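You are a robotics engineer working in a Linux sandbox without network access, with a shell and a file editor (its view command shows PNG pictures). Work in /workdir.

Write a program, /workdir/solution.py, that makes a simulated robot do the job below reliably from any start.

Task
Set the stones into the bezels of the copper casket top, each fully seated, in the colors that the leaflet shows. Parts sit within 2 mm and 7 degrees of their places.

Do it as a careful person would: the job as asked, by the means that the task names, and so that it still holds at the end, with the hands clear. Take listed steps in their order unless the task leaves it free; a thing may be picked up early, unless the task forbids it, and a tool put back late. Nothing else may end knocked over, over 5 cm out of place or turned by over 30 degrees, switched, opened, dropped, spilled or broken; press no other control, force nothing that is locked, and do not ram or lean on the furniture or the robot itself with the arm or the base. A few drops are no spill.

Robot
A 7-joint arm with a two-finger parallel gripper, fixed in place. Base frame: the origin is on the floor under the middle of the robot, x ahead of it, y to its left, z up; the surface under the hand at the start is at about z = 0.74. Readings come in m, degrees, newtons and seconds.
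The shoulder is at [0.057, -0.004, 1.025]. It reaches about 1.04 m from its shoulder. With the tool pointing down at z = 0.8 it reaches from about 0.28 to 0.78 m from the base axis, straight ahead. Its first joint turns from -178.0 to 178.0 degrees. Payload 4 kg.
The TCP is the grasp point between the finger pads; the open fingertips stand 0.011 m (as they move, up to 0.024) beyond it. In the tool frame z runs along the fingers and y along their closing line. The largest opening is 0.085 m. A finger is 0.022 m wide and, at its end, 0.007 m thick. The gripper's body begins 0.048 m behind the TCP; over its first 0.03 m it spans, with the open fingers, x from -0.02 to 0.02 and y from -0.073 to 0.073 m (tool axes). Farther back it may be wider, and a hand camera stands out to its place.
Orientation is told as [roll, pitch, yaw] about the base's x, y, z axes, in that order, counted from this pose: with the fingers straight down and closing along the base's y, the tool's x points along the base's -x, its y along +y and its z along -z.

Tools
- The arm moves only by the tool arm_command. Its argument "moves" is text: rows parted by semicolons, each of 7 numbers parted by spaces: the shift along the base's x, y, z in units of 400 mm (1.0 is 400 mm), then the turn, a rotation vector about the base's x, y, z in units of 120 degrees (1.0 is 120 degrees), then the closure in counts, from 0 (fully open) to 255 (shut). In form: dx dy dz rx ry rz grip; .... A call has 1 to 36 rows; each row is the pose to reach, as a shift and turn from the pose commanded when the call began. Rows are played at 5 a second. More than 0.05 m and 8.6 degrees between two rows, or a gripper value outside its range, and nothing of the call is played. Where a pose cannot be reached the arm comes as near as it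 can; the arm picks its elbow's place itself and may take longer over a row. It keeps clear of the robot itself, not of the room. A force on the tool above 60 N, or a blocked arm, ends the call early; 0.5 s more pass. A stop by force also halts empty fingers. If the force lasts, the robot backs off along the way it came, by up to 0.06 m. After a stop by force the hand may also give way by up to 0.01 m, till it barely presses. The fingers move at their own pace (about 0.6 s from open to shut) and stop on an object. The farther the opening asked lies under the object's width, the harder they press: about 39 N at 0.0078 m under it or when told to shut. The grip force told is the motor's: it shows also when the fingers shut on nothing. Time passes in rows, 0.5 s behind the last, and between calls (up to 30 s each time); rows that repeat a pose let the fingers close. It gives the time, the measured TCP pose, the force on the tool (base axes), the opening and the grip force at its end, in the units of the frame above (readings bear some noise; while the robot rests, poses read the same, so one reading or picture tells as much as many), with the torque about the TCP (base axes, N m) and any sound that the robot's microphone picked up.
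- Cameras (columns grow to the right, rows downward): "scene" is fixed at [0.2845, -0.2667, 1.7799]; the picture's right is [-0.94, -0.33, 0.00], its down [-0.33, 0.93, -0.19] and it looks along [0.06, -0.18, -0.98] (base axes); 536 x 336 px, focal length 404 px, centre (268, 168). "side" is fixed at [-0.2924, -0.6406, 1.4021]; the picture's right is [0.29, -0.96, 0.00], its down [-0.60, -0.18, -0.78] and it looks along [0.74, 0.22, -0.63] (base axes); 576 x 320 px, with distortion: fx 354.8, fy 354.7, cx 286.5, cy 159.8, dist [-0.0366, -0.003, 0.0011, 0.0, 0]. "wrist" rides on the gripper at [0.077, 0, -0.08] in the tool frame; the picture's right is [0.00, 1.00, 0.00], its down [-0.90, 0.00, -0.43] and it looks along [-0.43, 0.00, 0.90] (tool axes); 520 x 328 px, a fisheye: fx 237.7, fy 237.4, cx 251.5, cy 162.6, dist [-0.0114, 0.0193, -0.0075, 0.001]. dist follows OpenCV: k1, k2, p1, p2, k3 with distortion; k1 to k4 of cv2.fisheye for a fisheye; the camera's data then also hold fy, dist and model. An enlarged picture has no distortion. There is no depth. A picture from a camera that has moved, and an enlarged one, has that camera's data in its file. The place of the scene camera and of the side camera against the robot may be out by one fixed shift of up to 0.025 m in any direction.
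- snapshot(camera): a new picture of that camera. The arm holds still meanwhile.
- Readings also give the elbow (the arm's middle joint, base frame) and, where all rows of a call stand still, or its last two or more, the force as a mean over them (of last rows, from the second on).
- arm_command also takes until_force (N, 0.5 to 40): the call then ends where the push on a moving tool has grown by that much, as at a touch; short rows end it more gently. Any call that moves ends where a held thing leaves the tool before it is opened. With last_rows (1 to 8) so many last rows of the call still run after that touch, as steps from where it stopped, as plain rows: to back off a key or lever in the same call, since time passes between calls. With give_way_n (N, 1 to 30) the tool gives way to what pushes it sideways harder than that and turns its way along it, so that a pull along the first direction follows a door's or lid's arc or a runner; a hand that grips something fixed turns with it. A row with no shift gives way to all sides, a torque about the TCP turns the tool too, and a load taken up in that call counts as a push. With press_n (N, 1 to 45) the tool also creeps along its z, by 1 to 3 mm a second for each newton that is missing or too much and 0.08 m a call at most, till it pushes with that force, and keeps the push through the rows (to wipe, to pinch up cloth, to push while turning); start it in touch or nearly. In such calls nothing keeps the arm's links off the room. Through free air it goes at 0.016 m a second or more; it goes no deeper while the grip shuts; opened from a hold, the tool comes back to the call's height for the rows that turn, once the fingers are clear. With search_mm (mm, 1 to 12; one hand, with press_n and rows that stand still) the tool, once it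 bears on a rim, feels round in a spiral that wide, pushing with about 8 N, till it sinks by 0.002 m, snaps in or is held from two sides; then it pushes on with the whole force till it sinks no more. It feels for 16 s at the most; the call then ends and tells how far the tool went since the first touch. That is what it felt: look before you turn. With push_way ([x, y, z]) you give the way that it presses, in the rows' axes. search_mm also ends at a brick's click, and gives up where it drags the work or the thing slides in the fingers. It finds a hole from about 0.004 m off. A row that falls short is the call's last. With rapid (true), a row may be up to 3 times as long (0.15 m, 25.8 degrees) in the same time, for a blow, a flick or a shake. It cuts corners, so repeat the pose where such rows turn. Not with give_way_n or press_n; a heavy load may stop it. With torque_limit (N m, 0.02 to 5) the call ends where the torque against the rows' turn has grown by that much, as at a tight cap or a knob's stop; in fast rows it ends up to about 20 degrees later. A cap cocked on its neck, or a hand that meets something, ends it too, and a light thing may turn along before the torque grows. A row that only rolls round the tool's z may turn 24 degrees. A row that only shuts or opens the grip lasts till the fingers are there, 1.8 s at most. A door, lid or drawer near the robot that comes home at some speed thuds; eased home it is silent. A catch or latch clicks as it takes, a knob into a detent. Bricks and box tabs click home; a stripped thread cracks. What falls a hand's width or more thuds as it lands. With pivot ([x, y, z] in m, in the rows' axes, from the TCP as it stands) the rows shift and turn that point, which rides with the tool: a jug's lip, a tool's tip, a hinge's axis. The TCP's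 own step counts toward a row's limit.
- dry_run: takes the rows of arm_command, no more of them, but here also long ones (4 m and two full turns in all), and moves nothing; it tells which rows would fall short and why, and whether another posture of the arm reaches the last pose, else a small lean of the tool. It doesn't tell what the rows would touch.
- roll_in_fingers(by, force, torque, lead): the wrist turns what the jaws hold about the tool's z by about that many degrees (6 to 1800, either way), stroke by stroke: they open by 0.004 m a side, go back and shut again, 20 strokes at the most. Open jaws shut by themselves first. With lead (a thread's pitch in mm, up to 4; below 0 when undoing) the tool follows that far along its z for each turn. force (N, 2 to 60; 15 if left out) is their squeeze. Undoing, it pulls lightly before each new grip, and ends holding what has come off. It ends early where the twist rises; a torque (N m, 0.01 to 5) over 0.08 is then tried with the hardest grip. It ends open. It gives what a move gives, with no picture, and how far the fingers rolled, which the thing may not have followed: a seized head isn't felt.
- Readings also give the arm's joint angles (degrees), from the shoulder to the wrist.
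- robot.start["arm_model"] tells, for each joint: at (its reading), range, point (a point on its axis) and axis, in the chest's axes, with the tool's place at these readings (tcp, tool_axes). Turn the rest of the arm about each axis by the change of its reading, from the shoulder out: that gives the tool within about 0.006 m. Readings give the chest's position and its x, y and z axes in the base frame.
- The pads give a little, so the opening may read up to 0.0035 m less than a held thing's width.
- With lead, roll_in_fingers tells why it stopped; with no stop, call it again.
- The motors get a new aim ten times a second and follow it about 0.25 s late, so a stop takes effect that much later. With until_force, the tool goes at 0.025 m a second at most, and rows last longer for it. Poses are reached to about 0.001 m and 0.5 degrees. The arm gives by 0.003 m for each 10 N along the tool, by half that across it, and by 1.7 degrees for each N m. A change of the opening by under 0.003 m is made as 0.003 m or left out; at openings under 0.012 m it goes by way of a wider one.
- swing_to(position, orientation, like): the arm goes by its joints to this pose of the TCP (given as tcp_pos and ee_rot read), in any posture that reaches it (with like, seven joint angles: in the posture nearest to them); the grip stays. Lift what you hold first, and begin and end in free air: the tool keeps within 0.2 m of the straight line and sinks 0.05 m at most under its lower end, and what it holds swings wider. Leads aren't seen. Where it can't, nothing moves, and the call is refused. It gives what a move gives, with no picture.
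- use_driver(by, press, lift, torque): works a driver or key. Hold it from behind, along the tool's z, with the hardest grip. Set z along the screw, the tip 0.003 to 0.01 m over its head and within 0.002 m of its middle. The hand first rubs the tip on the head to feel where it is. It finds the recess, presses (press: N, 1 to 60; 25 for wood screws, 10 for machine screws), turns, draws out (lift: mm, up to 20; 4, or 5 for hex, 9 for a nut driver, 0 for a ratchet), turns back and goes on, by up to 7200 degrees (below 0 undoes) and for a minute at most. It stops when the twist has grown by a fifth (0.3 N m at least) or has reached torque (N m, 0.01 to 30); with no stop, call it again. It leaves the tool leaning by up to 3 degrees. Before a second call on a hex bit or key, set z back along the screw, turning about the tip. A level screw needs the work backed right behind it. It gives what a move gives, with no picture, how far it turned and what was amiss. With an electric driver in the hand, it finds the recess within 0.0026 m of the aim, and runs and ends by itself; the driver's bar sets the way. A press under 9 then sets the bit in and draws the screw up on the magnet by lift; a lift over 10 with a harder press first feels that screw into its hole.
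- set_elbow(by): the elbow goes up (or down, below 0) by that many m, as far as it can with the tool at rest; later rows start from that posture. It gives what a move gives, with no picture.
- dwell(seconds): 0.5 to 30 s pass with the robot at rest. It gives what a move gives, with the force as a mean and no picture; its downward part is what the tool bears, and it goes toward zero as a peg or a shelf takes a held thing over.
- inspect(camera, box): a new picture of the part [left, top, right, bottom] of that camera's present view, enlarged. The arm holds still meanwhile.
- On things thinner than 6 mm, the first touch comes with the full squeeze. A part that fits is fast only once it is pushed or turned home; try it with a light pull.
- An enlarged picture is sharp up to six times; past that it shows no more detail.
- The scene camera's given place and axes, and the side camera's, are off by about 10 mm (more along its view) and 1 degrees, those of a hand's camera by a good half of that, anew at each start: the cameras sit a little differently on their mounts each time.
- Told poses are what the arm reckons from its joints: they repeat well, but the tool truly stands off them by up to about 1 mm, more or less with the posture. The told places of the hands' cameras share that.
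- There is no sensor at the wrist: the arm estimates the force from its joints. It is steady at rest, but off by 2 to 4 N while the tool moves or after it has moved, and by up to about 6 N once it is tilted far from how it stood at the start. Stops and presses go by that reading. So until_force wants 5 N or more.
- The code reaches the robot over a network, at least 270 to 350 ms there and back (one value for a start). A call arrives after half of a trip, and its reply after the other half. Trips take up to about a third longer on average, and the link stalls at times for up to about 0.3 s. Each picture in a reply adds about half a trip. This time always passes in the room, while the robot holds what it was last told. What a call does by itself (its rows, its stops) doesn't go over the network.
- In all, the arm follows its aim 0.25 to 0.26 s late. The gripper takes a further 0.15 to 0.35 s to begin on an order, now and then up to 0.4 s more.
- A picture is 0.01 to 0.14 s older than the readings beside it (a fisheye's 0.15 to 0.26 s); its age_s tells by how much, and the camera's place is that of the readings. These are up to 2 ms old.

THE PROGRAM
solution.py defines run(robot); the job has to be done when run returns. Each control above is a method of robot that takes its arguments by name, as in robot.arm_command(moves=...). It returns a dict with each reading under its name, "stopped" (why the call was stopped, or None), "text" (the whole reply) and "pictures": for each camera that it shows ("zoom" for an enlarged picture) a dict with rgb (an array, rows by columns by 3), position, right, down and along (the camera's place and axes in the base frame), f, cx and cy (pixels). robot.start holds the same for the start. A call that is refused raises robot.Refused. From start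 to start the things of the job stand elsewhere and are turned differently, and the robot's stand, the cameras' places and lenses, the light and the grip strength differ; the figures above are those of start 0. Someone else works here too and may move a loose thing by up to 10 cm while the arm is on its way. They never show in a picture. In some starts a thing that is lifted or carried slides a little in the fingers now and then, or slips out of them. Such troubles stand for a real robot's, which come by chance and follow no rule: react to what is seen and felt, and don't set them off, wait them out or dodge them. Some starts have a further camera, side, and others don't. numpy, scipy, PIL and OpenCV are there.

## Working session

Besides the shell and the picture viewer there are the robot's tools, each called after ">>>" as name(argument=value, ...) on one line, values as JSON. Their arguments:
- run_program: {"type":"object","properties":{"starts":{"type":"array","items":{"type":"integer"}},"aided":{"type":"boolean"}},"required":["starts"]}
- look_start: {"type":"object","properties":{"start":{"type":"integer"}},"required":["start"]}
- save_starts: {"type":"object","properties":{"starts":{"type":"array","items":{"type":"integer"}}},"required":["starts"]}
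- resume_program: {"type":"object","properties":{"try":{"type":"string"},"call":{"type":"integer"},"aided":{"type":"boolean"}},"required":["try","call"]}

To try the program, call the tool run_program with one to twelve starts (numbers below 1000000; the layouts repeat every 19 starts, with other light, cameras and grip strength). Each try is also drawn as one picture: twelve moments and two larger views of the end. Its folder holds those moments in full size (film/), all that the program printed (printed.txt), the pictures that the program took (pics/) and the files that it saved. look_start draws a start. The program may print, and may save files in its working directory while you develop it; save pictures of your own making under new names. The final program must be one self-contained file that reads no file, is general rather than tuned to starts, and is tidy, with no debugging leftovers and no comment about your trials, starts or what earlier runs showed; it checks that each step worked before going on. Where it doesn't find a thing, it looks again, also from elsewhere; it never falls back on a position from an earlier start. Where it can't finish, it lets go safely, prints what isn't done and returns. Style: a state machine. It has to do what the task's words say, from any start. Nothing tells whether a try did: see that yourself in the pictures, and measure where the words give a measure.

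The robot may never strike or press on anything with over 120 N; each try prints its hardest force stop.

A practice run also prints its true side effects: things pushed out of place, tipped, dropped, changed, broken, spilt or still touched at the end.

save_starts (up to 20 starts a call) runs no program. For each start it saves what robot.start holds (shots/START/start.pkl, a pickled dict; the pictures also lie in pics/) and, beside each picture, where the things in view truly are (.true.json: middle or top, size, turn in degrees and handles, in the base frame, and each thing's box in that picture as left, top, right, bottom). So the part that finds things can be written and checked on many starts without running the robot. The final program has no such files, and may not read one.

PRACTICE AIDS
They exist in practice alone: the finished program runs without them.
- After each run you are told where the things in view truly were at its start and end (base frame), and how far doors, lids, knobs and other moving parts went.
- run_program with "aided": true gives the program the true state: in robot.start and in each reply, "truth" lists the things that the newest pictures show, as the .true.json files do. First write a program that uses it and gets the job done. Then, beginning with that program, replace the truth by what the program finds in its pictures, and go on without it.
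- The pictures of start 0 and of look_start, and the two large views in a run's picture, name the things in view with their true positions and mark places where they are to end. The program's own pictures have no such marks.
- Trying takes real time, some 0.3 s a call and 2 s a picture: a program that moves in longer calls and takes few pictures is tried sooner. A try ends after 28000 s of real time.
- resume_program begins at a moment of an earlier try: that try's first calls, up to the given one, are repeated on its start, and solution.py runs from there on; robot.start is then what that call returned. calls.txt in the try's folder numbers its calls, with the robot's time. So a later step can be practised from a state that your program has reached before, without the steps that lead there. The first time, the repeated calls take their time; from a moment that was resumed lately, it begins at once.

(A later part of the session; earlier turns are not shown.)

```bash
cd /workdir && cat src/p2_vision.py
```

```text
# ---------------------------------------------------------------- pictures

# A pixel has a colour where a*u + b*v + c > 0 for all its rows; u = log(R/G), v = log(B/G).
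COLOURS = {
    "yellow": [(0, -1, -0.62), (-1, -1, -0.27), (1, -1, -0.62)],
    "purple": [(0.4, 1, -0.22), (1, -0.15, 0), (-0.3, 1, 0)],
    "green": [(-0.8, -0.5, -0.40), (-1, 0.1, 0)],
    "blue": [(-0.3, 1, -0.20), (-1, 0.25, 0.05)],
    "red": [(1, 0.8, -0.45), (0.35, -1, 0)],
}
COPPER = [(1, -1, -0.62), (-0.3, -1, -0.05), (1, 0.5, -0.1)]
TABLE = [(-1, 0, -0.03), (0, -1, -0.02), (1, 0, 0.4), (0, 1, 0.55)]
BOARD = [(1, 0, 0.0), (-1, 0, 0.42), (0, -1, -0.07), (0, 1, 0.8)]
PAPER = [(1, 0, 0.05), (-1, 0, 0.16), (0, 1, 0.19), (0, -1, 0.09)]


class View:
    """A picture with its camera. mount corrects the told place of the camera."""

    def __init__(self, picture, mount=None):
        self.rgb, self.f = picture["rgb"], picture["f"]
        self.centre = np.array([picture["cx"], picture["cy"]]) - 0.5
        axes = np.array([picture["right"], picture["down"], picture["along"]], float).T
        self.told = Pose(Rotation.from_matrix(axes).as_matrix(), np.array(picture["position"], float))
        self.pose = self.told if mount is None else self.told @ mount
        self.size = np.array(self.rgb.shape[1::-1])
        self.hand = np.zeros(self.rgb.shape[:2], bool)

    @cached_property
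    def smooth(self):
        return cv2.GaussianBlur(self.rgb.astype(np.float32), (0, 0), 0.7)

    @cached_property
    def chroma(self):
        logs = np.log(self.smooth + 8)
        return logs[..., 0] - logs[..., 1], logs[..., 2] - logs[..., 1]

    def score(self, rows):
        u, v = self.chroma
        return np.min([a * u + b * v + c for a, b, c in rows], axis=0).astype(np.float32)

    def project(self, points):
        q = self.pose.local(points)
        return q[..., :2] / np.maximum(q[..., 2:], 1e-3) * self.f + self.centre

    def rays(self, pixels):
        flat = (pixels - self.centre) / self.f
        return np.concatenate([flat, np.ones_like(flat[..., :1])], axis=-1) @ self.pose.R.T

    def hit(self, pixels, z):
        """Where the pixels' rays meet the level plane z."""
        rays = self.rays(pixels)
        return self.pose.p + rays * (z - self.pose.p[2]) / np.minimum(rays[..., 2:], -1e-3)

    def inside(self, pixels, border=0):
        return ((pixels >= border) & (pixels <= self.size - 1 - border)).all(-1)

    def pixel_size(self, point):
        return max(self.pose.local(point)[2], 0.01) / self.f

    def cover(self, solids, grow=0):
        """A mask of the pixels that these convex solids (point sets) cover."""
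        mask = np.zeros(self.rgb.shape[:2], np.uint8)
        for points in solids:
            points = points[self.pose.local(points)[:, 2] > 0.02]
            if len(points) > 2:
                hull = cv2.convexHull(np.rint(self.project(points)).astype(np.int32))
                cv2.fillConvexPoly(mask, hull, 1)
        return widened(mask, grow)


def disc(radius):
    side = 2 * int(np.ceil(radius)) + 1
    return cv2.getStructuringElement(cv2.MORPH_ELLIPSE, (side, side))


def opened(mask, radius):
    return cv2.morphologyEx(np.uint8(mask), cv2.MORPH_OPEN, disc(radius))


def widened(mask, radius):
    return cv2.dilate(np.uint8(mask), disc(radius)) > 0


def sample(image, pixels):
    grid = np.float32(pixels).reshape(-1, pixels.shape[-2], 2)
    values = cv2.remap(image, grid, None, cv2.INTER_LINEAR, borderMode=cv2.BORDER_REPLICATE)
    return values.reshape(pixels.shape[:-1] + image.shape[2:])


def regions(mask, least):
    """The outer contours of a mask's regions of at least that many pixels."""
    contours, _ = cv2.findContours(np.uint8(mask), cv2.RETR_EXTERNAL, cv2.CHAIN_APPROX_NONE)
    return [c[:, 0] for c in contours if cv2.contourArea(c) >= least]


def hull_of(points):
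    return cv2.convexHull(np.float32(points))[:, 0].astype(float)


def area_of(polygon):
    return cv2.contourArea(np.float32(polygon))


def fit_rectangle(contour):
    """The middle, the sides and the heading of the rectangle that most of a contour follows."""
    def misses(x):
        return (np.abs((contour - x[:2]) @ yaw(x[4])[:2, :2]) - x[2:4] / 2).max(1)

    x = np.hstack(cv2.minAreaRect(contour))
    for loss in ("soft_l1", "cauchy"):
        x = least_squares(misses, x, loss=loss).x
    return x[:2], x[2:4], x[4]


# ---------------------------------------------------------------- the casket

def copper_plates(view, least=40):
    """Each copper region of a picture, as its hull and the hulls of its holes."""
    zoom = 2
    score = cv2.resize(view.score(COPPER), None, fx=zoom, fy=zoom, interpolation=cv2.INTER_LINEAR)
    contours, tree = cv2.findContours(np.uint8(score > 0), cv2.RETR_CCOMP, cv2.CHAIN_APPROX_NONE)
    plates = {}
    for contour, (_, _, _, parent) in zip(contours, tree[0] if contours else []):
        if parent >= 0 and cv2.contourArea(contour) > least * zoom ** 2:
            plates.setdefault(parent, []).append(contour)

    def outline(contour):
        return (hull_of(contour[:, 0]) + 0.5) / zoom - 0.5

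    return [(outline(contours[k]), [outline(h) for h in holes]) for k, holes in plates.items()]


def align(model, seen):
    """The level pose that lays the model's points best on the seen ones."""
    a, b = model - model.mean(0), seen - seen.mean(0)
    R = yaw(np.degrees(np.arctan2(np.cross(a, b)[:, 2].sum(), (a * b)[:, :2].sum())))
    return Pose(R, seen.mean(0) - R @ model.mean(0))


def match_casket(view, bezels, z):
    """The casket's rough pose from the holes in the copper, with (bezel, hole) pairs; or None."""
    holes = [h for _, found in copper_plates(view) for h in found]
    prints = [view.hit(h, z)[:, :2] / MM for h in holes]
    keep = [k for k, p in enumerate(prints) if 350 < area_of(p) < 1500]
    if len(keep) < 7:
        return None
    seen = np.array([[*centroid(prints[k]) * MM, z] for k in keep])
    model = np.array([b.centroid for b in bezels])

    def misses(pose):
        return np.linalg.norm(pose.place(model)[..., None, :] - seen, axis=-1)

    angles = np.repeat(np.arange(0.0, 360.0, 3.0), 3 * len(seen))
    anchors = np.tile(np.repeat(model[:3], len(seen), axis=0), (120, 1))
    trials = Pose(yaw(angles), np.tile(seen, (360, 1))) @ Pose(np.eye(3), -anchors)
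    pose = trials[np.minimum(misses(trials).min(-1), 0.012).sum(-1).argmin()]
    for _ in range(3):
        miss = misses(pose)
        near = np.flatnonzero(miss.min(1) < 0.009)
        if len(near) < 7 or (near < 6).sum() < 4:
            return None
        pose = align(model[near], seen[miss[near].argmin(1)])
    return pose, [(bezels[k], holes[keep[miss[k].argmin()]]) for k in near]


def calibrate(sightings, casket, height_doubt):
    """The hand camera's mount, the casket's pose and the misfit, from (view, matches) of several sides."""
    def unpack(x):
        return Pose(turn(x[3:6]), x[:3] * MM), flat_pose(*(casket.p + x[6:9] * MM), heading(casket.R[:, 0]) + x[9])

    def residuals(x):
        mount, pose = unpack(x)
        out = [x[:3] / 8, x[3:6] / 0.5, x[8:9] * MM / height_doubt]
        for view, matches in sightings:
            view.pose = view.told @ mount
            for bezel, hole in matches:
                # A hole takes in some of the rim's wall, so it seems to lie a little under the rim's top.
                rim = pose.local(view.hit(hole, pose.p[2] - 1.0 * MM))[:, :2] / MM
                out.append(polygon_middle(rim) - bezel.centroid[:2] / MM)
        return np.concatenate(out)

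    fit = least_squares(residuals, np.zeros(10), loss="soft_l1")
    return *unpack(fit.x), np.median(np.abs(fit.fun[7:])) * MM


def polygon_middle(polygon):
    following = np.roll(polygon, -1, axis=0)
    areas = polygon[:, 0] * following[:, 1] - polygon[:, 1] * following[:, 0]
    return ((polygon + following) * areas[:, None]).sum(0) / (3 * areas.sum())


def track_casket(view, bezels, casket, hidden, reach=3 * MM):
    """Fits the casket's pose to the outer edges of its rims; None if too few of them fit."""
    points, normals = (np.vstack(rows) for rows in zip(*(b.rim for b in bezels)))
    u, v = view.chroma
    warmth, hidden, pose = u - v, np.float32(hidden), casket
    for span in (reach, 1.5 * MM, 1.2 * MM):
        steps = np.linspace(-span - MM, span + MM, 41)
        pixels = view.project(pose.place(points[:, None] + normals[:, None] * steps[:, None]))
        profile = sample(warmth, pixels)
        rise = np.gradient(profile, axis=1)
        width = int(np.ceil(0.8 * MM / (steps[1] - steps[0])))
        inner, outer = np.roll(profile, width, axis=1), np.roll(profile, -width, axis=1)
        usable = (np.abs(inner) < 0.5) & (outer > 0.65) & (outer - inner > 0.4) & (np.abs(steps) <= span)
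        usable &= view.inside(pixels, 4) & (sample(hidden, pixels) == 0)
        found = np.flatnonzero(usable.any(1))
        if len(found) < 30:
            return None
        peak = np.where(usable, rise, -1).argmax(1)[found]
        window = np.clip(peak[:, None] + np.arange(-width, width + 1), 0, len(steps) - 1)
        weights = np.maximum(rise[found[:, None], window], 1e-6) ** 2
        edges = (pixels[found[:, None], window] * weights[..., None]).sum(1) / weights.sum(1)[:, None]
        pivot = view.hit(edges, casket.p[2]).mean(0)

        def moved(x):
            R = yaw(x[3])
            return Pose(R, pivot - R @ pivot + x[:3] * MM) @ casket

        def residuals(x):
            trial = moved(x)
            off = ((trial.local(view.hit(edges, trial.p[2])) - points[found]) * normals[found]).sum(1)
            return np.r_[(off / MM - x[4]) / 0.15, np.full(8, x[2] / 0.7), x[3] / 1.0, x[4] / 0.1]

        fit = least_squares(residuals, np.zeros(5), loss="cauchy" if span < reach else "soft_l1")
        pose = moved(fit.x)
    good = np.abs(fit.fun[:len(found)]) < 3
    ways = normals[found[good]][:, :2]
    if good.mean() < 0.6 or np.linalg.eigvalsh(ways.T @ ways)[0] < 8:
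        return None
    return pose


# ---------------------------------------------------------------- the leaflet

def read_panel(view, plate, bezels):
    """The bezels' colours if this copper region is a drawing of the finished top, else None."""
    within = cv2.fillConvexPoly(np.zeros(view.rgb.shape[:2], np.uint8), np.int32(plate), 1) > 0
    spots = [(colour, contour) for colour, rows in COLOURS.items()
             for contour in regions(opened(within & (view.score(rows) > 0), 1), area_of(plate) / 500)]
    if not len(bezels) <= len(spots) <= len(bezels) + 4:
        return None
    seen = np.float32([centroid(contour) for _, contour in spots])
    sizes = np.array([area_of(contour) for _, contour in spots])
    model = np.float32([b.centroid[:2] for b in bezels])

    def corners(points):
        return np.float32(max(combinations(hull_of(points), 4), key=area_of))

    # A picture's rows run downward, so its corners come in the opposite order.
    for steps in range(4):
        unwarp = cv2.getPerspectiveTransform(np.roll(corners(seen)[::-1], steps, axis=0), corners(model))
        miss = np.linalg.norm(model[:, None] - cv2.perspectiveTransform(seen[None], unwarp)[0], axis=-1)
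        if miss.min(1).max() < 0.009:
            return [spots[k][0] for k in (sizes * (miss < 0.009)).argmax(1)]
    return None


def leaflet_foot(view, panel, table, casket):
    """The two ends of the edge that the sheet around a panel stands on, left first; or None."""
    for contour in regions(opened((view.score(PAPER) > 0) & ~view.hand, 1), 2000):
        sheet = cv2.convexHull(contour)
        if cv2.pointPolygonTest(sheet, tuple(view.project(panel)), False) < 0:
            continue
        corners = cv2.approxPolyDP(sheet, 6, True)[:, 0].astype(float)
        for ends in np.stack([corners, np.roll(corners, 1, axis=0)], axis=1):
            left, right = view.hit(ends, table)
            facing = angle_between(np.cross(UP, right - left), ((left + right) / 2 - casket) * [1, 1, 0])
            if facing < 45 and 0.25 < np.linalg.norm(right - left) < 0.6 and view.inside(ends, 3).all():
                return np.array([left, right])
    return None


# ---------------------------------------------------------------- a stone's pose

@dataclass(eq=False)
class Silhouette:
    """Planes through a camera that touch a stone: normals @ x <= offsets for all of the stone."""
    normals: np.ndarray
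    offsets: np.ndarray
    sight: np.ndarray

    def excess(self, points):
        """How far each of the planes stands off a set of points."""
        return self.offsets - (self.normals @ points.T).max(1)


def silhouette(view, colour, near, within, alike=()):
    """The silhouette of the stone of that colour that shows nearest to a point; or None.
    It leaves out the edges at solids of the same colour, and at the fingers, which mirror the stone."""
    pixel = view.pixel_size(near)
    hidden = widened(view.hand | view.cover(alike), 0.8 * MM / pixel)
    score = view.score(COLOURS[colour])
    solid = opened((score > 0) & ~hidden, 0.6 * MM / pixel)
    hulls = [hull_of(c) for c in regions(solid, 110 * (MM / pixel) ** 2)]
    away = [np.linalg.norm(centroid(h) - view.project(near)) * pixel for h in hulls]
    if not hulls or min(away) > within:
        return None
    hull = hulls[int(np.argmin(away))]
    if not view.inside(hull, 2).all():
        return None
    core = cv2.fillConvexPoly(np.zeros_like(solid), np.int32(hull), 1)
    apart = cv2.distanceTransform(1 - core, cv2.DIST_L2, 3) * pixel
    if colour == "green":
        lead = view.score(COLOURS[colour][:1])
        lowered = np.clip(np.percentile(lead[(apart > 2 * MM) & (apart < 4 * MM)], 98) + 0.13, -0.2, 0)
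        score = np.minimum(lead - lowered, view.score(COLOURS[colour][1:]) + 0.1)
    score = np.where((apart < 2 * MM) & ~hidden, score, -1).astype(np.float32)
    left, top, width, height = cv2.boundingRect(np.uint8(apart < 2.5 * MM))
    zoom = 3
    fine = cv2.resize(score[top:top + height, left:left + width], None, fx=zoom, fy=zoom)
    fine = opened(fine > 0, 0.4 * MM / pixel * zoom)
    edge = (max(regions(fine, 0), key=area_of) + 0.5) / zoom - 0.5 + [left, top]
    ways = level(np.arange(0.0, 360.0, 6.0))[:, :2]
    extents = (edge - view.centre) / view.f @ ways.T
    free = sample(np.float32(widened(hidden, 2)), edge[extents.argmax(0)]) == 0
    normals = unit(np.c_[ways, -extents.max(0)][free]) @ view.pose.R.T
    return Silhouette(normals, normals @ view.pose.p, unit(near - view.pose.p)) if free.sum() >= 10 else None


@dataclass(eq=False)
class Fit:
    pose: Pose
    cost: float


@dataclass(eq=False)
class Belief:
    pose: Pose
    firmness: np.ndarray


class StoneFitter:
    """Finds the pose at which a shape touches the planes of some silhouettes."""
    NOISE = 0.15 * MM

    def __init__(self, shape, silhouettes):
        self.shape = shape
        self.normals = np.vstack([s.normals for s in silhouettes])
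        self.offsets = np.concatenate([s.offsets for s in silhouettes])
        # Each picture may be shifted a little against the others, and its edges a little wide.
        slack, row = np.zeros((len(self.normals), 3 * len(silhouettes))), 0
        for k, s in enumerate(silhouettes):
            across = np.linalg.svd(s.sight[None])[2][1:].T
            rows = slice(row, row + len(s.normals))
            slack[rows, 3 * k:3 * k + 3] = np.c_[s.normals @ across * 0.25 * MM, np.full(len(s.normals), 0.04 * MM)]
            row = rows.stop
        self.linear = np.c_[self.normals * MM, slack] / self.NOISE
        self.prior = np.diag(np.r_[np.full(3, 1e-6), np.ones(slack.shape[1])])
        self.solver = np.linalg.solve(self.linear.T @ self.linear + self.prior, self.linear.T)

    def search(self, keep=10):
        """The best fits over all orientations, best first."""
        k = np.arange(320)
        rise = 1 - (2 * k + 1) / len(k)
        ups = np.vstack([UP, np.sqrt(1 - rise ** 2)[:, None] * level(137.508 * k) + rise[:, None] * UP])
        spins = np.arange(0.0, 360.0 / len(self.shape.turns), 15.0 if self.shape is ROUND else 10.0)
        trials = (turn(swing(UP, ups))[:, None] @ yaw(spins)).reshape(-1, 3, 3)
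        gaps = (self.offsets - self.shape.support(self.normals @ trials)) / self.NOISE
        left = gaps - gaps @ self.solver.T @ self.linear.T
        cost = np.minimum(np.abs(left), 8).mean(1)
        fits = []
        for _ in range(keep):
            R = trials[cost.argmin()]
            fits.append(self.refine(R))
            cost[self.shape.mismatch(trials, R) < 28] = np.inf
        return sorted(fits, key=lambda fit: fit.cost)

    def refine(self, R, belief=None):
        """The best fit near an orientation, drawn toward a belief if there is one."""
        x = self.solver @ ((self.offsets - self.shape.support(self.normals @ R)) / self.NOISE)
        count = len(x)
        pulled = np.r_[0:3, count:count + 3]
        for softness in np.geomspace(4, 1, 12):
            corners = self.shape.vertices @ R.T
            touching = corners[(self.normals @ corners.T).argmax(1)]
            left = (self.offsets - (self.normals * touching).sum(1)) / self.NOISE - self.linear @ x
            # Faces seen at a grazing angle mirror their surroundings, so a silhouette may fall short.
            scale = np.where(left < 0, 1.0, 1.5) * softness
            weights = 1 / (1 + (left / scale) ** 2)
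            J = np.c_[self.linear, np.radians(np.cross(touching, self.normals)) / self.NOISE]
            A, b = (J.T * weights) @ J, (J.T * weights) @ left
            A[:count, :count] += self.prior
            b[:count] -= self.prior @ x
            A[count:, count:] += 0.02 * np.eye(3)
            if belief is not None:
                A[np.ix_(pulled, pulled)] += belief.firmness
                b[pulled] += belief.firmness @ np.r_[belief.pose.p / MM - x[:3], turn_vector(belief.pose.R @ R.T)]
            step = np.linalg.solve(A, b)
            x, R = x + step[:count], turn(step[count:]) @ R
        cost = (scale ** 2 * np.log1p((left / scale) ** 2)).sum() + x[3:] @ x[3:]
        return Fit(Pose(R, x[:3] * MM), cost / len(left))

    def adjust(self, pose, shift_doubt, turn_doubt, axes=ORIGIN.R):
        """The best fit near a pose that is known to so many mm along and degrees about these axes."""
        weights = np.kron(np.eye(2), axes) / np.r_[shift_doubt, turn_doubt]
        return self.refine(pose.R, Belief(pose, weights @ weights.T))
```

```bash
cd /workdir && cat src/p3_arm.py
```

```text
# ---------------------------------------------------------------- the hand

FULL_OPENING = 0.085
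PAD_HALF = 0.011
PAD_THICKNESS = 0.007
PAD_GIVE = 0.3 * MM
PLAY = 0.008    # how much wider than a stone the fingers open around it
HAND_DOWN = np.diag([1.0, -1.0, -1.0])


def tip_reach(opening):
    """How far the fingertips stand beyond the TCP at an opening."""
    return 0.0242 - 0.057 + np.sqrt(0.057 ** 2 - (opening / 2 - 0.006) ** 2)


def tool_axes(camera_heading, pitch=0.0, roll=0.0):
    """The tool's axes with the hand camera toward a heading. A pitch over 0 leans the camera down;
    a roll puts one finger lower than the other."""
    about_x, about_y = (turn(np.multiply.outer(angle, axis)) for angle, axis in zip((roll, pitch), np.eye(3)))
    return yaw(camera_heading) @ about_x @ about_y @ HAND_DOWN


def lean_and_heading(R):
    """Splits the tool's axes into a lean from the plumb line (a rotation vector) and a heading."""
    lean = swing(-UP, R[..., 2])
    return lean, heading((turn(-lean) @ R)[..., 0])


def finger_boxes(shut, opened):
    """What the fingers fill between two openings: x, y and z ranges and a point spacing, in mm."""
    inner, outer, tip = shut / 2 / MM, opened / 2 / MM, tip_reach(shut) / MM
    left = [((-11, 11), (inner, outer + 7), (tip - 38, tip), 4),
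            ((-9, 9), (outer + 7, outer + 14), (tip - 38, tip - 6), 5),
            ((-20, 20), (0.85 * inner, outer + 28), (tip - 75, tip - 35), 12)]
    return left + [(x, (-y[1], -y[0]), z, spacing) for x, y, z, spacing in left]


BODY_BOXES = [((-40, 40), (-45, 45), (-150, -80), 16),     # palm
              ((-47, 47), (-50, 50), (-360, -150), 22),    # wrist
              ((-72, -40), (-22, 22), (-175, -118), 16),   # cable box
              ((40, 90), (-50, 50), (-195, -135), 18)]     # camera mount
CAMERA_BOX = ((-21, 21), (-21, 21), (-36, 6), 11)


def box_points(x, y, z, spacing):
    axes = [np.linspace(*span, int(np.ceil((span[1] - span[0]) / spacing)) + 1) for span in (x, y, z)]
    grid = np.array(list(product(*axes)))
    return grid[((grid == grid[0]) | (grid == grid[-1])).any(1)] * MM


@lru_cache(maxsize=None)
def hand_points(shut, opened):
    span = 64 + 9 * opened / FULL_OPENING
    linkage = ((-22, 22), (-span, span), (-100, -46), 15)
    return np.vstack([box_points(*box) for box in finger_boxes(shut, opened) + [linkage] + BODY_BOXES])


# ---------------------------------------------------------------- the arm

class Blocked(Exception):
    """A move through free air was cut short."""


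class Slipped(Exception):
    """The stone has left the fingers."""


class Arm:
    """The robot's controls, spoken to in absolute poses."""
    ROW_STEP, ROW_TURN, MOST_ROWS = 0.04, 7.0, 36

    def __init__(self, robot):
        self.robot, self.reading = robot, robot.start
        self.opening, self.holding, self.mount = FULL_OPENING, False, ORIGIN
        self.commanded = self.pose
        self.lens = robot.start["pictures"]["wrist"]
        self.told_camera = self.pose.inverse() @ View(self.lens).told
        model = robot.start["arm_model"]
        joints = np.array(model["point"])
        self.shoulder = np.array(robot.start["chest position"]) + [*joints[0, :2], joints[1, 2]]
        self.upper_arm, self.forearm, self.hand = np.linalg.norm(
            np.diff([joints[1], joints[3], joints[5], model["tcp"]], axis=0), axis=1)

    @property
    def pose(self):
        axes = Rotation.from_euler("xyz", self.reading["ee_rot"], degrees=True).as_matrix()
        return Pose(axes @ np.diag([-1.0, 1.0, -1.0]), np.array(self.reading["tcp_pos"], float))

    @property
    def camera(self):
        """The hand camera in the tool's frame."""
        return self.told_camera @ self.mount

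    @property
    def width(self):
        return self.reading["grip_width"]

    def bulk(self, shut, opened):
        """Points on the hand and the wrist, in the tool's frame."""
        return np.vstack([hand_points(round(shut, 3), round(opened, 3)), self.camera.place(box_points(*CAMERA_BOX))])

    def solids(self):
        """The fingers, where they are now."""
        return [self.pose.place(box_points(x, y, z, 25)) for x, y, z, _ in finger_boxes(self.width, self.width)]

    # --- what can be reached

    def azimuth(self, point):
        return heading(point - self.shoulder)

    def radius(self, point):
        return np.linalg.norm((point - self.shoulder)[..., :2], axis=-1)

    def around(self, azimuth, radius, z):
        return (self.shoulder * [1, 1, 0] + np.asarray(radius)[..., None] * level(azimuth)
                + np.multiply.outer(z, UP))

    def spin(self, pose):
        """The hand camera's heading, counted from straight away from the shoulder."""
        return wrap(lean_and_heading(pose.R)[1] - self.azimuth(pose.p))

    def joints_of(self, pose):
        """The elbow and the wrist for a pose of the tool, with the elbow up."""
        wrist = pose.p - self.hand * pose.R[..., 2]
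        span = np.linalg.norm(wrist - self.shoulder, axis=-1, keepdims=True)
        along = (wrist - self.shoulder) / span
        foot = np.minimum((span ** 2 + self.upper_arm ** 2 - self.forearm ** 2) / (2 * span), self.upper_arm)
        rise = unit(UP - along * along[..., 2:]) * np.sqrt(self.upper_arm ** 2 - foot ** 2)
        return self.shoulder + along * foot + rise, wrist

    def strain(self, pose):
        """0 for an easy pose; rises toward the joints' ends and is infinite beyond them."""
        elbow, wrist = self.joints_of(pose)
        span = np.linalg.norm(wrist - self.shoulder, axis=-1)
        spare = self.upper_arm + self.forearm - span
        fore, fingers = unit(wrist - elbow), pose.R[..., 2]
        bend, hinge = angle_between(fore, fingers), unit(np.cross(fore, fingers))
        roll = np.abs(angle_about(unit(np.cross(UP, wrist - self.shoulder)), hinge, fore))
        twist = np.abs(angle_about(hinge, -pose.R[..., 1], fingers))
        twist = np.maximum(np.where(roll > 135, 180 - twist, twist), np.abs(self.spin(pose)))
        strain = (np.maximum(0.05 - spare, 0) * 20 + np.maximum(0.34 - span, 0) * 15
                  + np.maximum(twist - 110, 0) / 70 + np.maximum(bend - 95, 0) / 30
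                  + np.maximum(45 - np.abs(roll - 125), 0) / 60
                  + np.maximum(25 - bend, 0) / 25 * np.sin(np.radians(roll))
                  + np.maximum(np.abs(self.azimuth(wrist)) - 125, 0) / 20)
        beyond = (spare < 0.014) | (span < 0.27) | (self.radius(wrist) < 0.2) | (bend > 111) | (twist > 163)
        return np.where(beyond, np.inf, strain)

    def arc(self, start, goal):
        """Poses from start to goal, swinging round the shoulder and keeping the last joint in range."""
        ends = Pose.stack([start, goal])
        azimuth, radius, spin = self.azimuth(ends.p), self.radius(ends.p), self.spin(ends)
        if abs(spin[0]) > 150 and np.linalg.norm(turn_vector(start.R @ self.pose.R.T)) < 3:
            last_joint = self.reading["joint angles"][6]
            spin[0] = last_joint + wrap(spin[0] - last_joint)
        lean = (yaw(-azimuth) @ lean_and_heading(ends.R)[0][..., None])[..., 0]
        first, last = np.c_[azimuth, radius, ends.p[:, 2], spin, lean]

        def poses(count):
            rows = np.linspace(first, last, count + 1)
            return Pose(yaw(rows[:, 0]) @ turn(rows[:, 4:]) @ tool_axes(rows[:, 3]), self.around(*rows[:, :3].T))

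        fine = poses(20)
        steps = np.linalg.norm(np.diff(fine.p, axis=0), axis=1) / self.ROW_STEP
        turns = np.linalg.norm(turn_vector(fine.R[1:] @ np.swapaxes(fine.R[:-1], 1, 2)), axis=1) / self.ROW_TURN
        return list(poses(int(20 * max(steps.max(), turns.max())) + 1))[1:]

    def line(self, start, goal, step):
        """Poses along a short straight line."""
        by = turn_vector(goal.R @ start.R.T)
        count = int(max(np.linalg.norm(goal.p - start.p) / step, np.linalg.norm(by) / self.ROW_TURN)) + 1
        return [Pose(turn(by * k) @ start.R, start.p + (goal.p - start.p) * k) for k in np.arange(1, count + 1) / count]

    def _rows(self, poses, openings):
        """Rows count from the commanded pose. Unless the arm presses, the measured one is the better guide."""
        pressing = np.linalg.norm(self.commanded.p - self.pose.p) > 2.5 * MM
        here, turned, rows = self.commanded if pressing else self.pose, np.zeros(3), []
        for pose, opening in zip(poses, openings):
            counts = round(255 * (1 - np.clip(opening / FULL_OPENING, 0, 1)))
            short = turn_vector(pose.R @ here.R.T)
            turned = min(short, short - 360 * unit(short), key=lambda v: np.linalg.norm(v - turned))
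            rows.append(" ".join(f"{v:.6f}" for v in np.r_[(pose.p - here.p) / 0.4, turned / 120]) + f" {counts}")
        return ";".join(rows)

    def can_follow(self, poses):
        """Asks the robot whether it could go through these poses from where it is."""
        every = -(-len(poses) // self.MOST_ROWS)
        try:
            rows = self._rows(poses[::-every][::-1], repeat(self.opening))
            return "would fall short" not in self.robot.dry_run(moves=rows)
        except self.robot.Refused:
            return False

    # --- moving

    def _command(self, poses, openings, **options):
        self.reading = self.robot.arm_command(moves=self._rows(poses, openings), **options)
        far_off = np.linalg.norm(poses[-1].p - self.pose.p) > 0.012
        self.commanded = self.pose if self.reading["stopped"] or far_off else poses[-1]
        if self.holding and ("left the tool" in (self.reading["stopped"] or "") or self.width < 0.01):
            self.holding = False
            raise Slipped

    def play(self, poses, opening=None, **options):
        """Goes through these poses, changing the opening once under way; False if the move was cut short."""
        waiting = [self.opening] * min(3, len(poses) - 1)
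        self.opening = self.opening if opening is None else opening
        openings = waiting + [self.opening] * len(poses)
        for first in range(0, len(poses), self.MOST_ROWS):
            part = poses[first:first + self.MOST_ROWS]
            self._command(part, openings[first:], **options)
            if self.reading["stopped"] or np.linalg.norm(self.pose.p - part[-1].p) > 0.006:
                return False
        return True

    def move(self, goal, step=0.012):
        if not self.play(self.line(self.pose, goal, step)):
            raise Blocked

    def feel(self, goal, step, force=7.0):
        """Moves toward a pose until something is touched; True if something was."""
        return not self.play(self.line(self.pose, goal, step), until_force=force)

    def wriggle(self, radius, force):
        """Presses down, feeling round in a spiral until the held stone sinks in."""
        self._command([self.pose] * 2, repeat(self.opening), press_n=force, search_mm=radius / MM, push_way=[0, 0, -1])
        self.commanded = self.pose

    def grip(self, opening):
        self.opening, self.holding = opening, False
        self._command([self.pose] * 2, repeat(opening))

    @property
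    def crooked(self):
        """Whether the elbow has wandered far to one side."""
        return abs(self.reading["joint angles"][2]) > 60

    def straighten(self):
        """Swings the arm into its plain posture, elbow up. The hand must be high over the table."""
        plain = [float(self.azimuth(self.pose.p)), 15.0, 0.0, 95.0, 0.0, 45.0, float(self.spin(self.pose))]
        try:
            self.reading = self.robot.swing_to(
                position=list(self.reading["tcp_pos"]), orientation=list(self.reading["ee_rot"]), like=plain)
            self.commanded = self.pose
        except self.robot.Refused:
            pass

    # --- looking

    def picture(self, target, half):
        """An enlarged picture from the hand camera: about `half` to each side of a point."""
        ray = (self.pose @ self.camera).local(target)
        lens_centre = [self.lens["cx"], self.lens["cy"]]
        middle = unit(ray[:2]) * np.radians(angle_between(ray, UP)) * self.lens["f"] + lens_centre
        extent = np.arctan2(half, np.linalg.norm(ray)) * self.lens["f"]
        size = np.array(self.lens["rgb"].shape[1::-1])
        box = np.r_[np.clip(middle - extent, 0, size - 40), np.clip(middle + extent, 40, size)]
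        reply = self.robot.inspect(camera="wrist", box=[int(round(v)) for v in box])
        view = View(reply["pictures"]["zoom"], self.mount)
        view.hand = view.cover(self.solids(), 2)
        return view

    def viewpoint(self, target, R, distance, dip=0.0):
        """The tool's pose that shows a point at a distance, dip degrees under the picture's middle."""
        ray = np.roll(level(90.0 - np.asarray(dip, float)), 1, axis=-1) * distance
        return Pose(R, target - (R @ (ray @ self.camera.R.T + self.camera.p)[..., None])[..., 0])
```

```bash
cd /workdir && cat src/p4_scene.py
```

```text
# ---------------------------------------------------------------- the work place

class Relief:
    """A height map around a point."""
    CELL, CELLS = 1.25 * MM, 1000

    def __init__(self, middle, heights):
        self.middle = middle
        self.corner = middle[:2] - self.CELL * (self.CELLS - 1) / 2
        self.heights = np.broadcast_to(np.float32(heights), (self.CELLS, self.CELLS)).copy()

    def points(self, z):
        x, y = np.meshgrid(*(self.corner[:, None] + self.CELL * np.arange(self.CELLS)))
        return np.dstack([x, y, np.full_like(x, z)])

    def add(self, outline, z):
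        """Stands a prism of height z on a convex outline."""
        cells = (outline[:, :2] - self.corner) / self.CELL
        left, top = np.clip(cells.min(0), 0, self.CELLS - 1).astype(int)
        right, bottom = np.clip(cells.max(0) + 2, 1, self.CELLS).astype(int)
        part = self.heights[top:bottom, left:right]
        polygon = cv2.convexHull(np.int32((cells - [left, top]) * 16))
        np.maximum(part, z, out=part, where=cv2.fillConvexPoly(np.zeros(part.shape, np.uint8), polygon, 1, shift=4) > 0)

    def grown(self, by):
        """The same with everything wider, or (below 0) narrower."""
        return Relief(self.middle, (cv2.dilate if by > 0 else cv2.erode)(self.heights, disc(abs(by) / self.CELL)))

    def under(self, points):
        cells = np.clip((points[..., :2] - self.corner) / self.CELL + 0.5, 0, self.CELLS - 1).astype(np.intp)
        return self.heights[cells[..., 1], cells[..., 0]]

    def gap(self, points):
        """How far a set of points (or each of a stack of sets) stays above everything."""
        return (points[..., 2] - self.under(points)).min(-1)


@dataclass(eq=False)
class Thing:
    """A loose stone. One that the leaflet has no use for has no colour."""
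    colour: str
    centre: np.ndarray
    outline: np.ndarray
    doubt: float

    @property
    def solid(self):
        return prism(self.outline, self.centre[2] - 9 * MM, self.centre[2] + 12 * MM)


class Scene:
    """What is known of the table and of all that is on it."""
    LOOSE_HEIGHT = 24 * MM

    def __init__(self):
        self.casket, self.leaflet, self.bezels = None, None, casket_bezels()
        self.top, self.boards, self.things = None, [], []
        self.spots, self.spot_room = np.zeros((0, 3)), np.zeros(0)

    @property
    def table(self):
        return self.casket.p[2] - RIM_HEIGHT

    def seat(self, bezel):
        return self.casket @ bezel.seat

    def on_casket(self, point):
        return (np.abs(self.casket.local(point)[:2]) < CASKET_OUTLINE[0, :2]).all()

    def on_table(self, point):
        return cv2.pointPolygonTest(self.top, tuple(point[:2] / MM), True) > -15

    def casket_solid(self):
        return prism(self.casket.place(CASKET_OUTLINE * 1.04), self.table, self.casket.p[2])

    def set_stones(self, colour=None):
        return [self.seat(b).place(b.shape.vertices) for b in self.bezels if b.filled and colour in (None, b.colour)]

    def look_alikes(self, stone):
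        """The other stones of a stone's colour, as solids."""
        return self.set_stones(stone.colour) + [t.solid for t in self.things if t.colour == stone.colour and t is not stone]

    def behind_leaflet(self, distance):
        """The leaflet's foot line, a little lengthened and moved back by a distance."""
        along = unit(self.leaflet[1] - self.leaflet[0])
        return self.leaflet + np.outer([-0.012, 0.012], along) + distance * np.cross(UP, along)

    def leaflet_solid(self):
        top = self.behind_leaflet(LEAFLET_HEIGHT * np.tan(np.radians(LEAFLET_LEAN))) + UP * LEAFLET_HEIGHT
        corners = np.vstack([self.behind_leaflet(0.0), self.behind_leaflet(0.16), top])
        return np.linspace(corners[:, None], corners[None], 8).reshape(-1, 3)

    def ground(self):
        """What a stone can lie on."""
        relief = Relief(self.casket.p, self.table)
        for board in self.boards:
            relief.add(board, self.table + BOARD_HEIGHT)
        for outline in (CASKET_OUTLINE, CLASP_OUTLINE):
            relief.add(self.casket.place(outline), self.casket.p[2] - BEZEL_DEPTH)
        return relief

    def obstacles(self, but=None):
        relief = self.ground()
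        for thing in self.things:
            if thing is not but:
                relief.add(thing.outline, thing.centre[2] - STONE_HEIGHT / 2 + self.LOOSE_HEIGHT)
        for bezel in self.bezels:
            relief.add(self.casket.place(bezel.rim[0]), self.casket.p[2])
        for stone in self.set_stones():
            relief.add(stone, stone[:, 2].max())
        if self.leaflet is not None:
            for height in np.linspace(0.02, LEAFLET_HEIGHT + 0.02, 16):
                front = (height - 0.035) * np.tan(np.radians(LEAFLET_LEAN))
                relief.add(np.vstack([self.behind_leaflet(front), self.behind_leaflet(0.17)]), self.table + height)
        return relief

    def unseen(self, view):
        """The pixels in which the table is hidden by the hand or the leaflet."""
        return view.hand | view.cover([] if self.leaflet is None else [self.leaflet_solid()], 2)

    def map_table(self, views):
        """Finds the boards and the bare spots of the table, each place from the view most nearly above it."""
        grid = Relief(self.casket.p, 0.0)
        points = grid.points(self.table + BOARD_HEIGHT)
        slant, kinds = np.full(points.shape[:2], np.inf), np.zeros(points.shape[:2] + (2,), np.float32)
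        for view in views:
            pixels = view.project(points)
            away = np.linalg.norm((points - view.pose.p)[..., :2], axis=-1)
            better = (away < slant) & view.inside(pixels, 1) & (sample(np.float32(self.unseen(view)), pixels) == 0)
            board = np.where(view.cover([self.casket_solid()]), -1, view.score(BOARD)).astype(np.float32)
            slant[better], kinds[better] = away[better], sample(np.dstack([view.score(TABLE), board]), pixels)[better]
        bare = opened(kinds[..., 0] <= 0, 3 * MM / grid.CELL) == 0
        top = np.vstack(regions(opened(bare, 0.015 / grid.CELL), (0.15 / grid.CELL) ** 2) or [np.zeros((1, 2))])
        self.top, self.boards = np.float32((grid.corner + hull_of(top) * grid.CELL) / MM), []
        for contour in regions(opened(kinds[..., 1] > 0, 4 * MM / grid.CELL), 0.5 * (BOARD_SIDE / grid.CELL) ** 2):
            middle, sides, angle = fit_rectangle(contour)
            pose, sides = flat_pose(*(grid.corner + middle * grid.CELL), 0.0, angle), sides * grid.CELL
            if sides.max() < 1.4 * BOARD_SIDE and self.on_table(pose.p):
                sides[np.abs(sides - BOARD_SIDE) < 0.012] = BOARD_SIDE
                self.boards.append(pose.place(rectangle(*sides / 2)))
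        room = cv2.distanceTransform(np.uint8(bare), cv2.DIST_L2, 3)[::28, ::28] * grid.CELL
        self.spots, self.spot_room = points[::28, ::28][room > 0.05], room[room > 0.05]

    def _blobs(self, view, hidden):
        """(colour, contour) of everything in a picture that may be a stone."""
        pixel = view.pixel_size(view.hit(view.centre, self.table))
        masks = {colour: (view.score(rows) > 0) & ~view.cover(self.set_stones(colour), 1 + 1.5 * MM / pixel)
                 for colour, rows in COLOURS.items()}
        masks["yellow"] &= ~view.cover([prism(self.casket.place(CLASP_OUTLINE), self.table, self.casket.p[2])])
        # Black and white stones are less warm than the boards, and less green than the table.
        u, v = view.chroma
        tops = [outline + UP * (self.table + BOARD_HEIGHT) for outline in self.boards]
        board = view.cover(tops) & (view.score(BOARD) > 0) & ~hidden
        warmth = np.median(v[board]) if board.sum() > 2000 else -0.13
        masks[""] = ((v > warmth + 0.033) & (np.abs(u - 0.05) < 0.09) & ~view.cover([self.casket_solid()])
                     & ~widened(np.any(list(masks.values()), axis=0), 1.5 * MM / pixel))
        return [(colour, contour) for colour, mask in masks.items()
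                for contour in regions(opened(mask & ~hidden, (1.0 if colour else 2.5) * MM / pixel), 20)]

    def observe(self, view, held=()):
        """Brings the list of loose things up to date with a picture."""
        hidden = self.unseen(view) | view.cover(held, 12)
        edge = widened(hidden | ~np.pad(np.ones(view.size[::-1] - 2, bool), 1), 2)
        ground, blobs = self.ground(), self._blobs(view, hidden)

        def gone(thing):
            if not view.inside(view.project(thing.solid)).all() or (view.cover([thing.solid]) & edge).any():
                return False
            pixel, near = tuple(view.project(thing.centre)), -5 * MM / view.pixel_size(thing.centre)
            return not any(colour == thing.colour and cv2.pointPolygonTest(contour, pixel, True) > near
                           for colour, contour in blobs)

        self.things = [thing for thing in self.things if not gone(thing)]
        for colour, contour in blobs:
            if not edge[contour[:, 1], contour[:, 0]].any():
                self._note(view, ground, colour, hull_of(contour))

    def _note(self, view, ground, colour, hull):
        z = self.table + BOARD_HEIGHT + STONE_HEIGHT / 2
        for _ in range(2):
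            z = float(ground.under(view.hit(centroid(hull), z))) + STONE_HEIGHT / 2
        centre, outline = view.hit(centroid(hull), z), view.hit(hull, z)
        slant, area = angle_between(view.pose.p - centre, UP), area_of(outline[:, :2] / MM)
        if slant > 55 or not (120 if colour else 90) < area < 2200 or not self.on_table(centre):
            return
        pixel = view.pixel_size(centre)
        outline = outline + unit(outline - centre) * (0.7 * pixel + (0 if colour else 2.5 * MM))
        seen = Thing(colour, centre, outline, 6 * MM * np.tan(np.radians(slant)) + 1.5 * pixel)
        known = [thing for thing in self.things if thing.colour == colour and cv2.pointPolygonTest(
            np.float32(outline[:, :2] / MM), tuple(thing.centre[:2] / MM), True) > -4]
        if not known:
            self.things.append(seen)
        elif len(known) == 1:
            moved = np.linalg.norm(known[0].centre - centre) > 2 * MM + seen.doubt
            if moved or seen.doubt < known[0].doubt:
                vars(known[0]).update(vars(seen))

    def track(self, view, held=()):
        """The casket's pose as this picture shows it, which is also noted; None if it isn't where it was."""
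        hidden = view.hand | view.cover([*self.set_stones(), *held], 1.5 * MM / view.pixel_size(self.casket.p))
        pose = track_casket(view, self.bezels, self.casket, hidden)
        if pose is not None:
            self.casket = pose.raised(self.casket.p[2] - pose.p[2])
        return pose

    def seat_error(self, view, bezel):
        """How far the outline of a bezel's stone lies from that of a seated one."""
        stone = self.seat(bezel).place(bezel.shape.vertices)
        others = [solid for solid in self.set_stones() if not np.allclose(solid[0], stone[0])]
        seen = silhouette(view, bezel.colour, stone.mean(0), 0.008, others)
        if seen is None:
            return np.inf
        # The rim hides the stone's foot, and mirrors its colour.
        least = np.c_[stone[:, :2], np.maximum(stone[:, 2], self.casket.p[2] + MM)]
        most = np.vstack([least, self.casket.place(bezel.rim[0])])
        return np.percentile(np.maximum(-seen.excess(least), seen.excess(most)), 90)

    def resting_fit(self, thing, shape, silhouettes):
        """The pose of a stone that best agrees with its silhouettes and with lying on something.
        Also gives the lead of that pose over the best one with another side up."""
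        low, high = self.ground().grown(-2.5 * MM), self.obstacles(but=thing).grown(2.5 * MM)
        fitter, fits = StoneFitter(shape, silhouettes), []
        for fit in fitter.search():
            points = fit.pose.place(shape.skin)
            sunk, afloat = low.gap(points), high.gap(points)
            drop, unsteady = min(sunk, 0) + max(afloat, 0), False
            if sunk - afloat < 0.5 * MM:
                fit = self._laid_down(fitter, fit.pose.raised(-drop))
                unsteady = 12 < angle_between(fit.pose.R[:, 2], UP) < 70
            fits.append(Fit(fit.pose, fit.cost + min(abs(drop) / (3 * MM), 3) ** 2 + unsteady))
        best = min(fits, key=lambda fit: fit.cost)
        rivals = [fit.cost for fit in fits if angle_between(fit.pose.R[:, 2], best.pose.R[:, 2]) > 25]
        return best, min(rivals, default=np.inf) - best.cost

    @staticmethod
    def _laid_down(fitter, pose):
        """Refits a stone that lies on level ground, at the height of that ground."""
        points, up = pose.place(fitter.shape.vertices), pose.R[:, 2]
        if angle_between(up, UP) > 12:
            return fitter.adjust(pose, (50, 50, 0.3), (20, 20, 50))
        flat = Pose(turn(swing(up, UP)) @ pose.R, np.r_[pose.point(fitter.shape.middle)[:2], points[:, 2].min()])
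        return fitter.adjust(flat, (50, 50, 0.05), (0.05, 0.05, 50))
```

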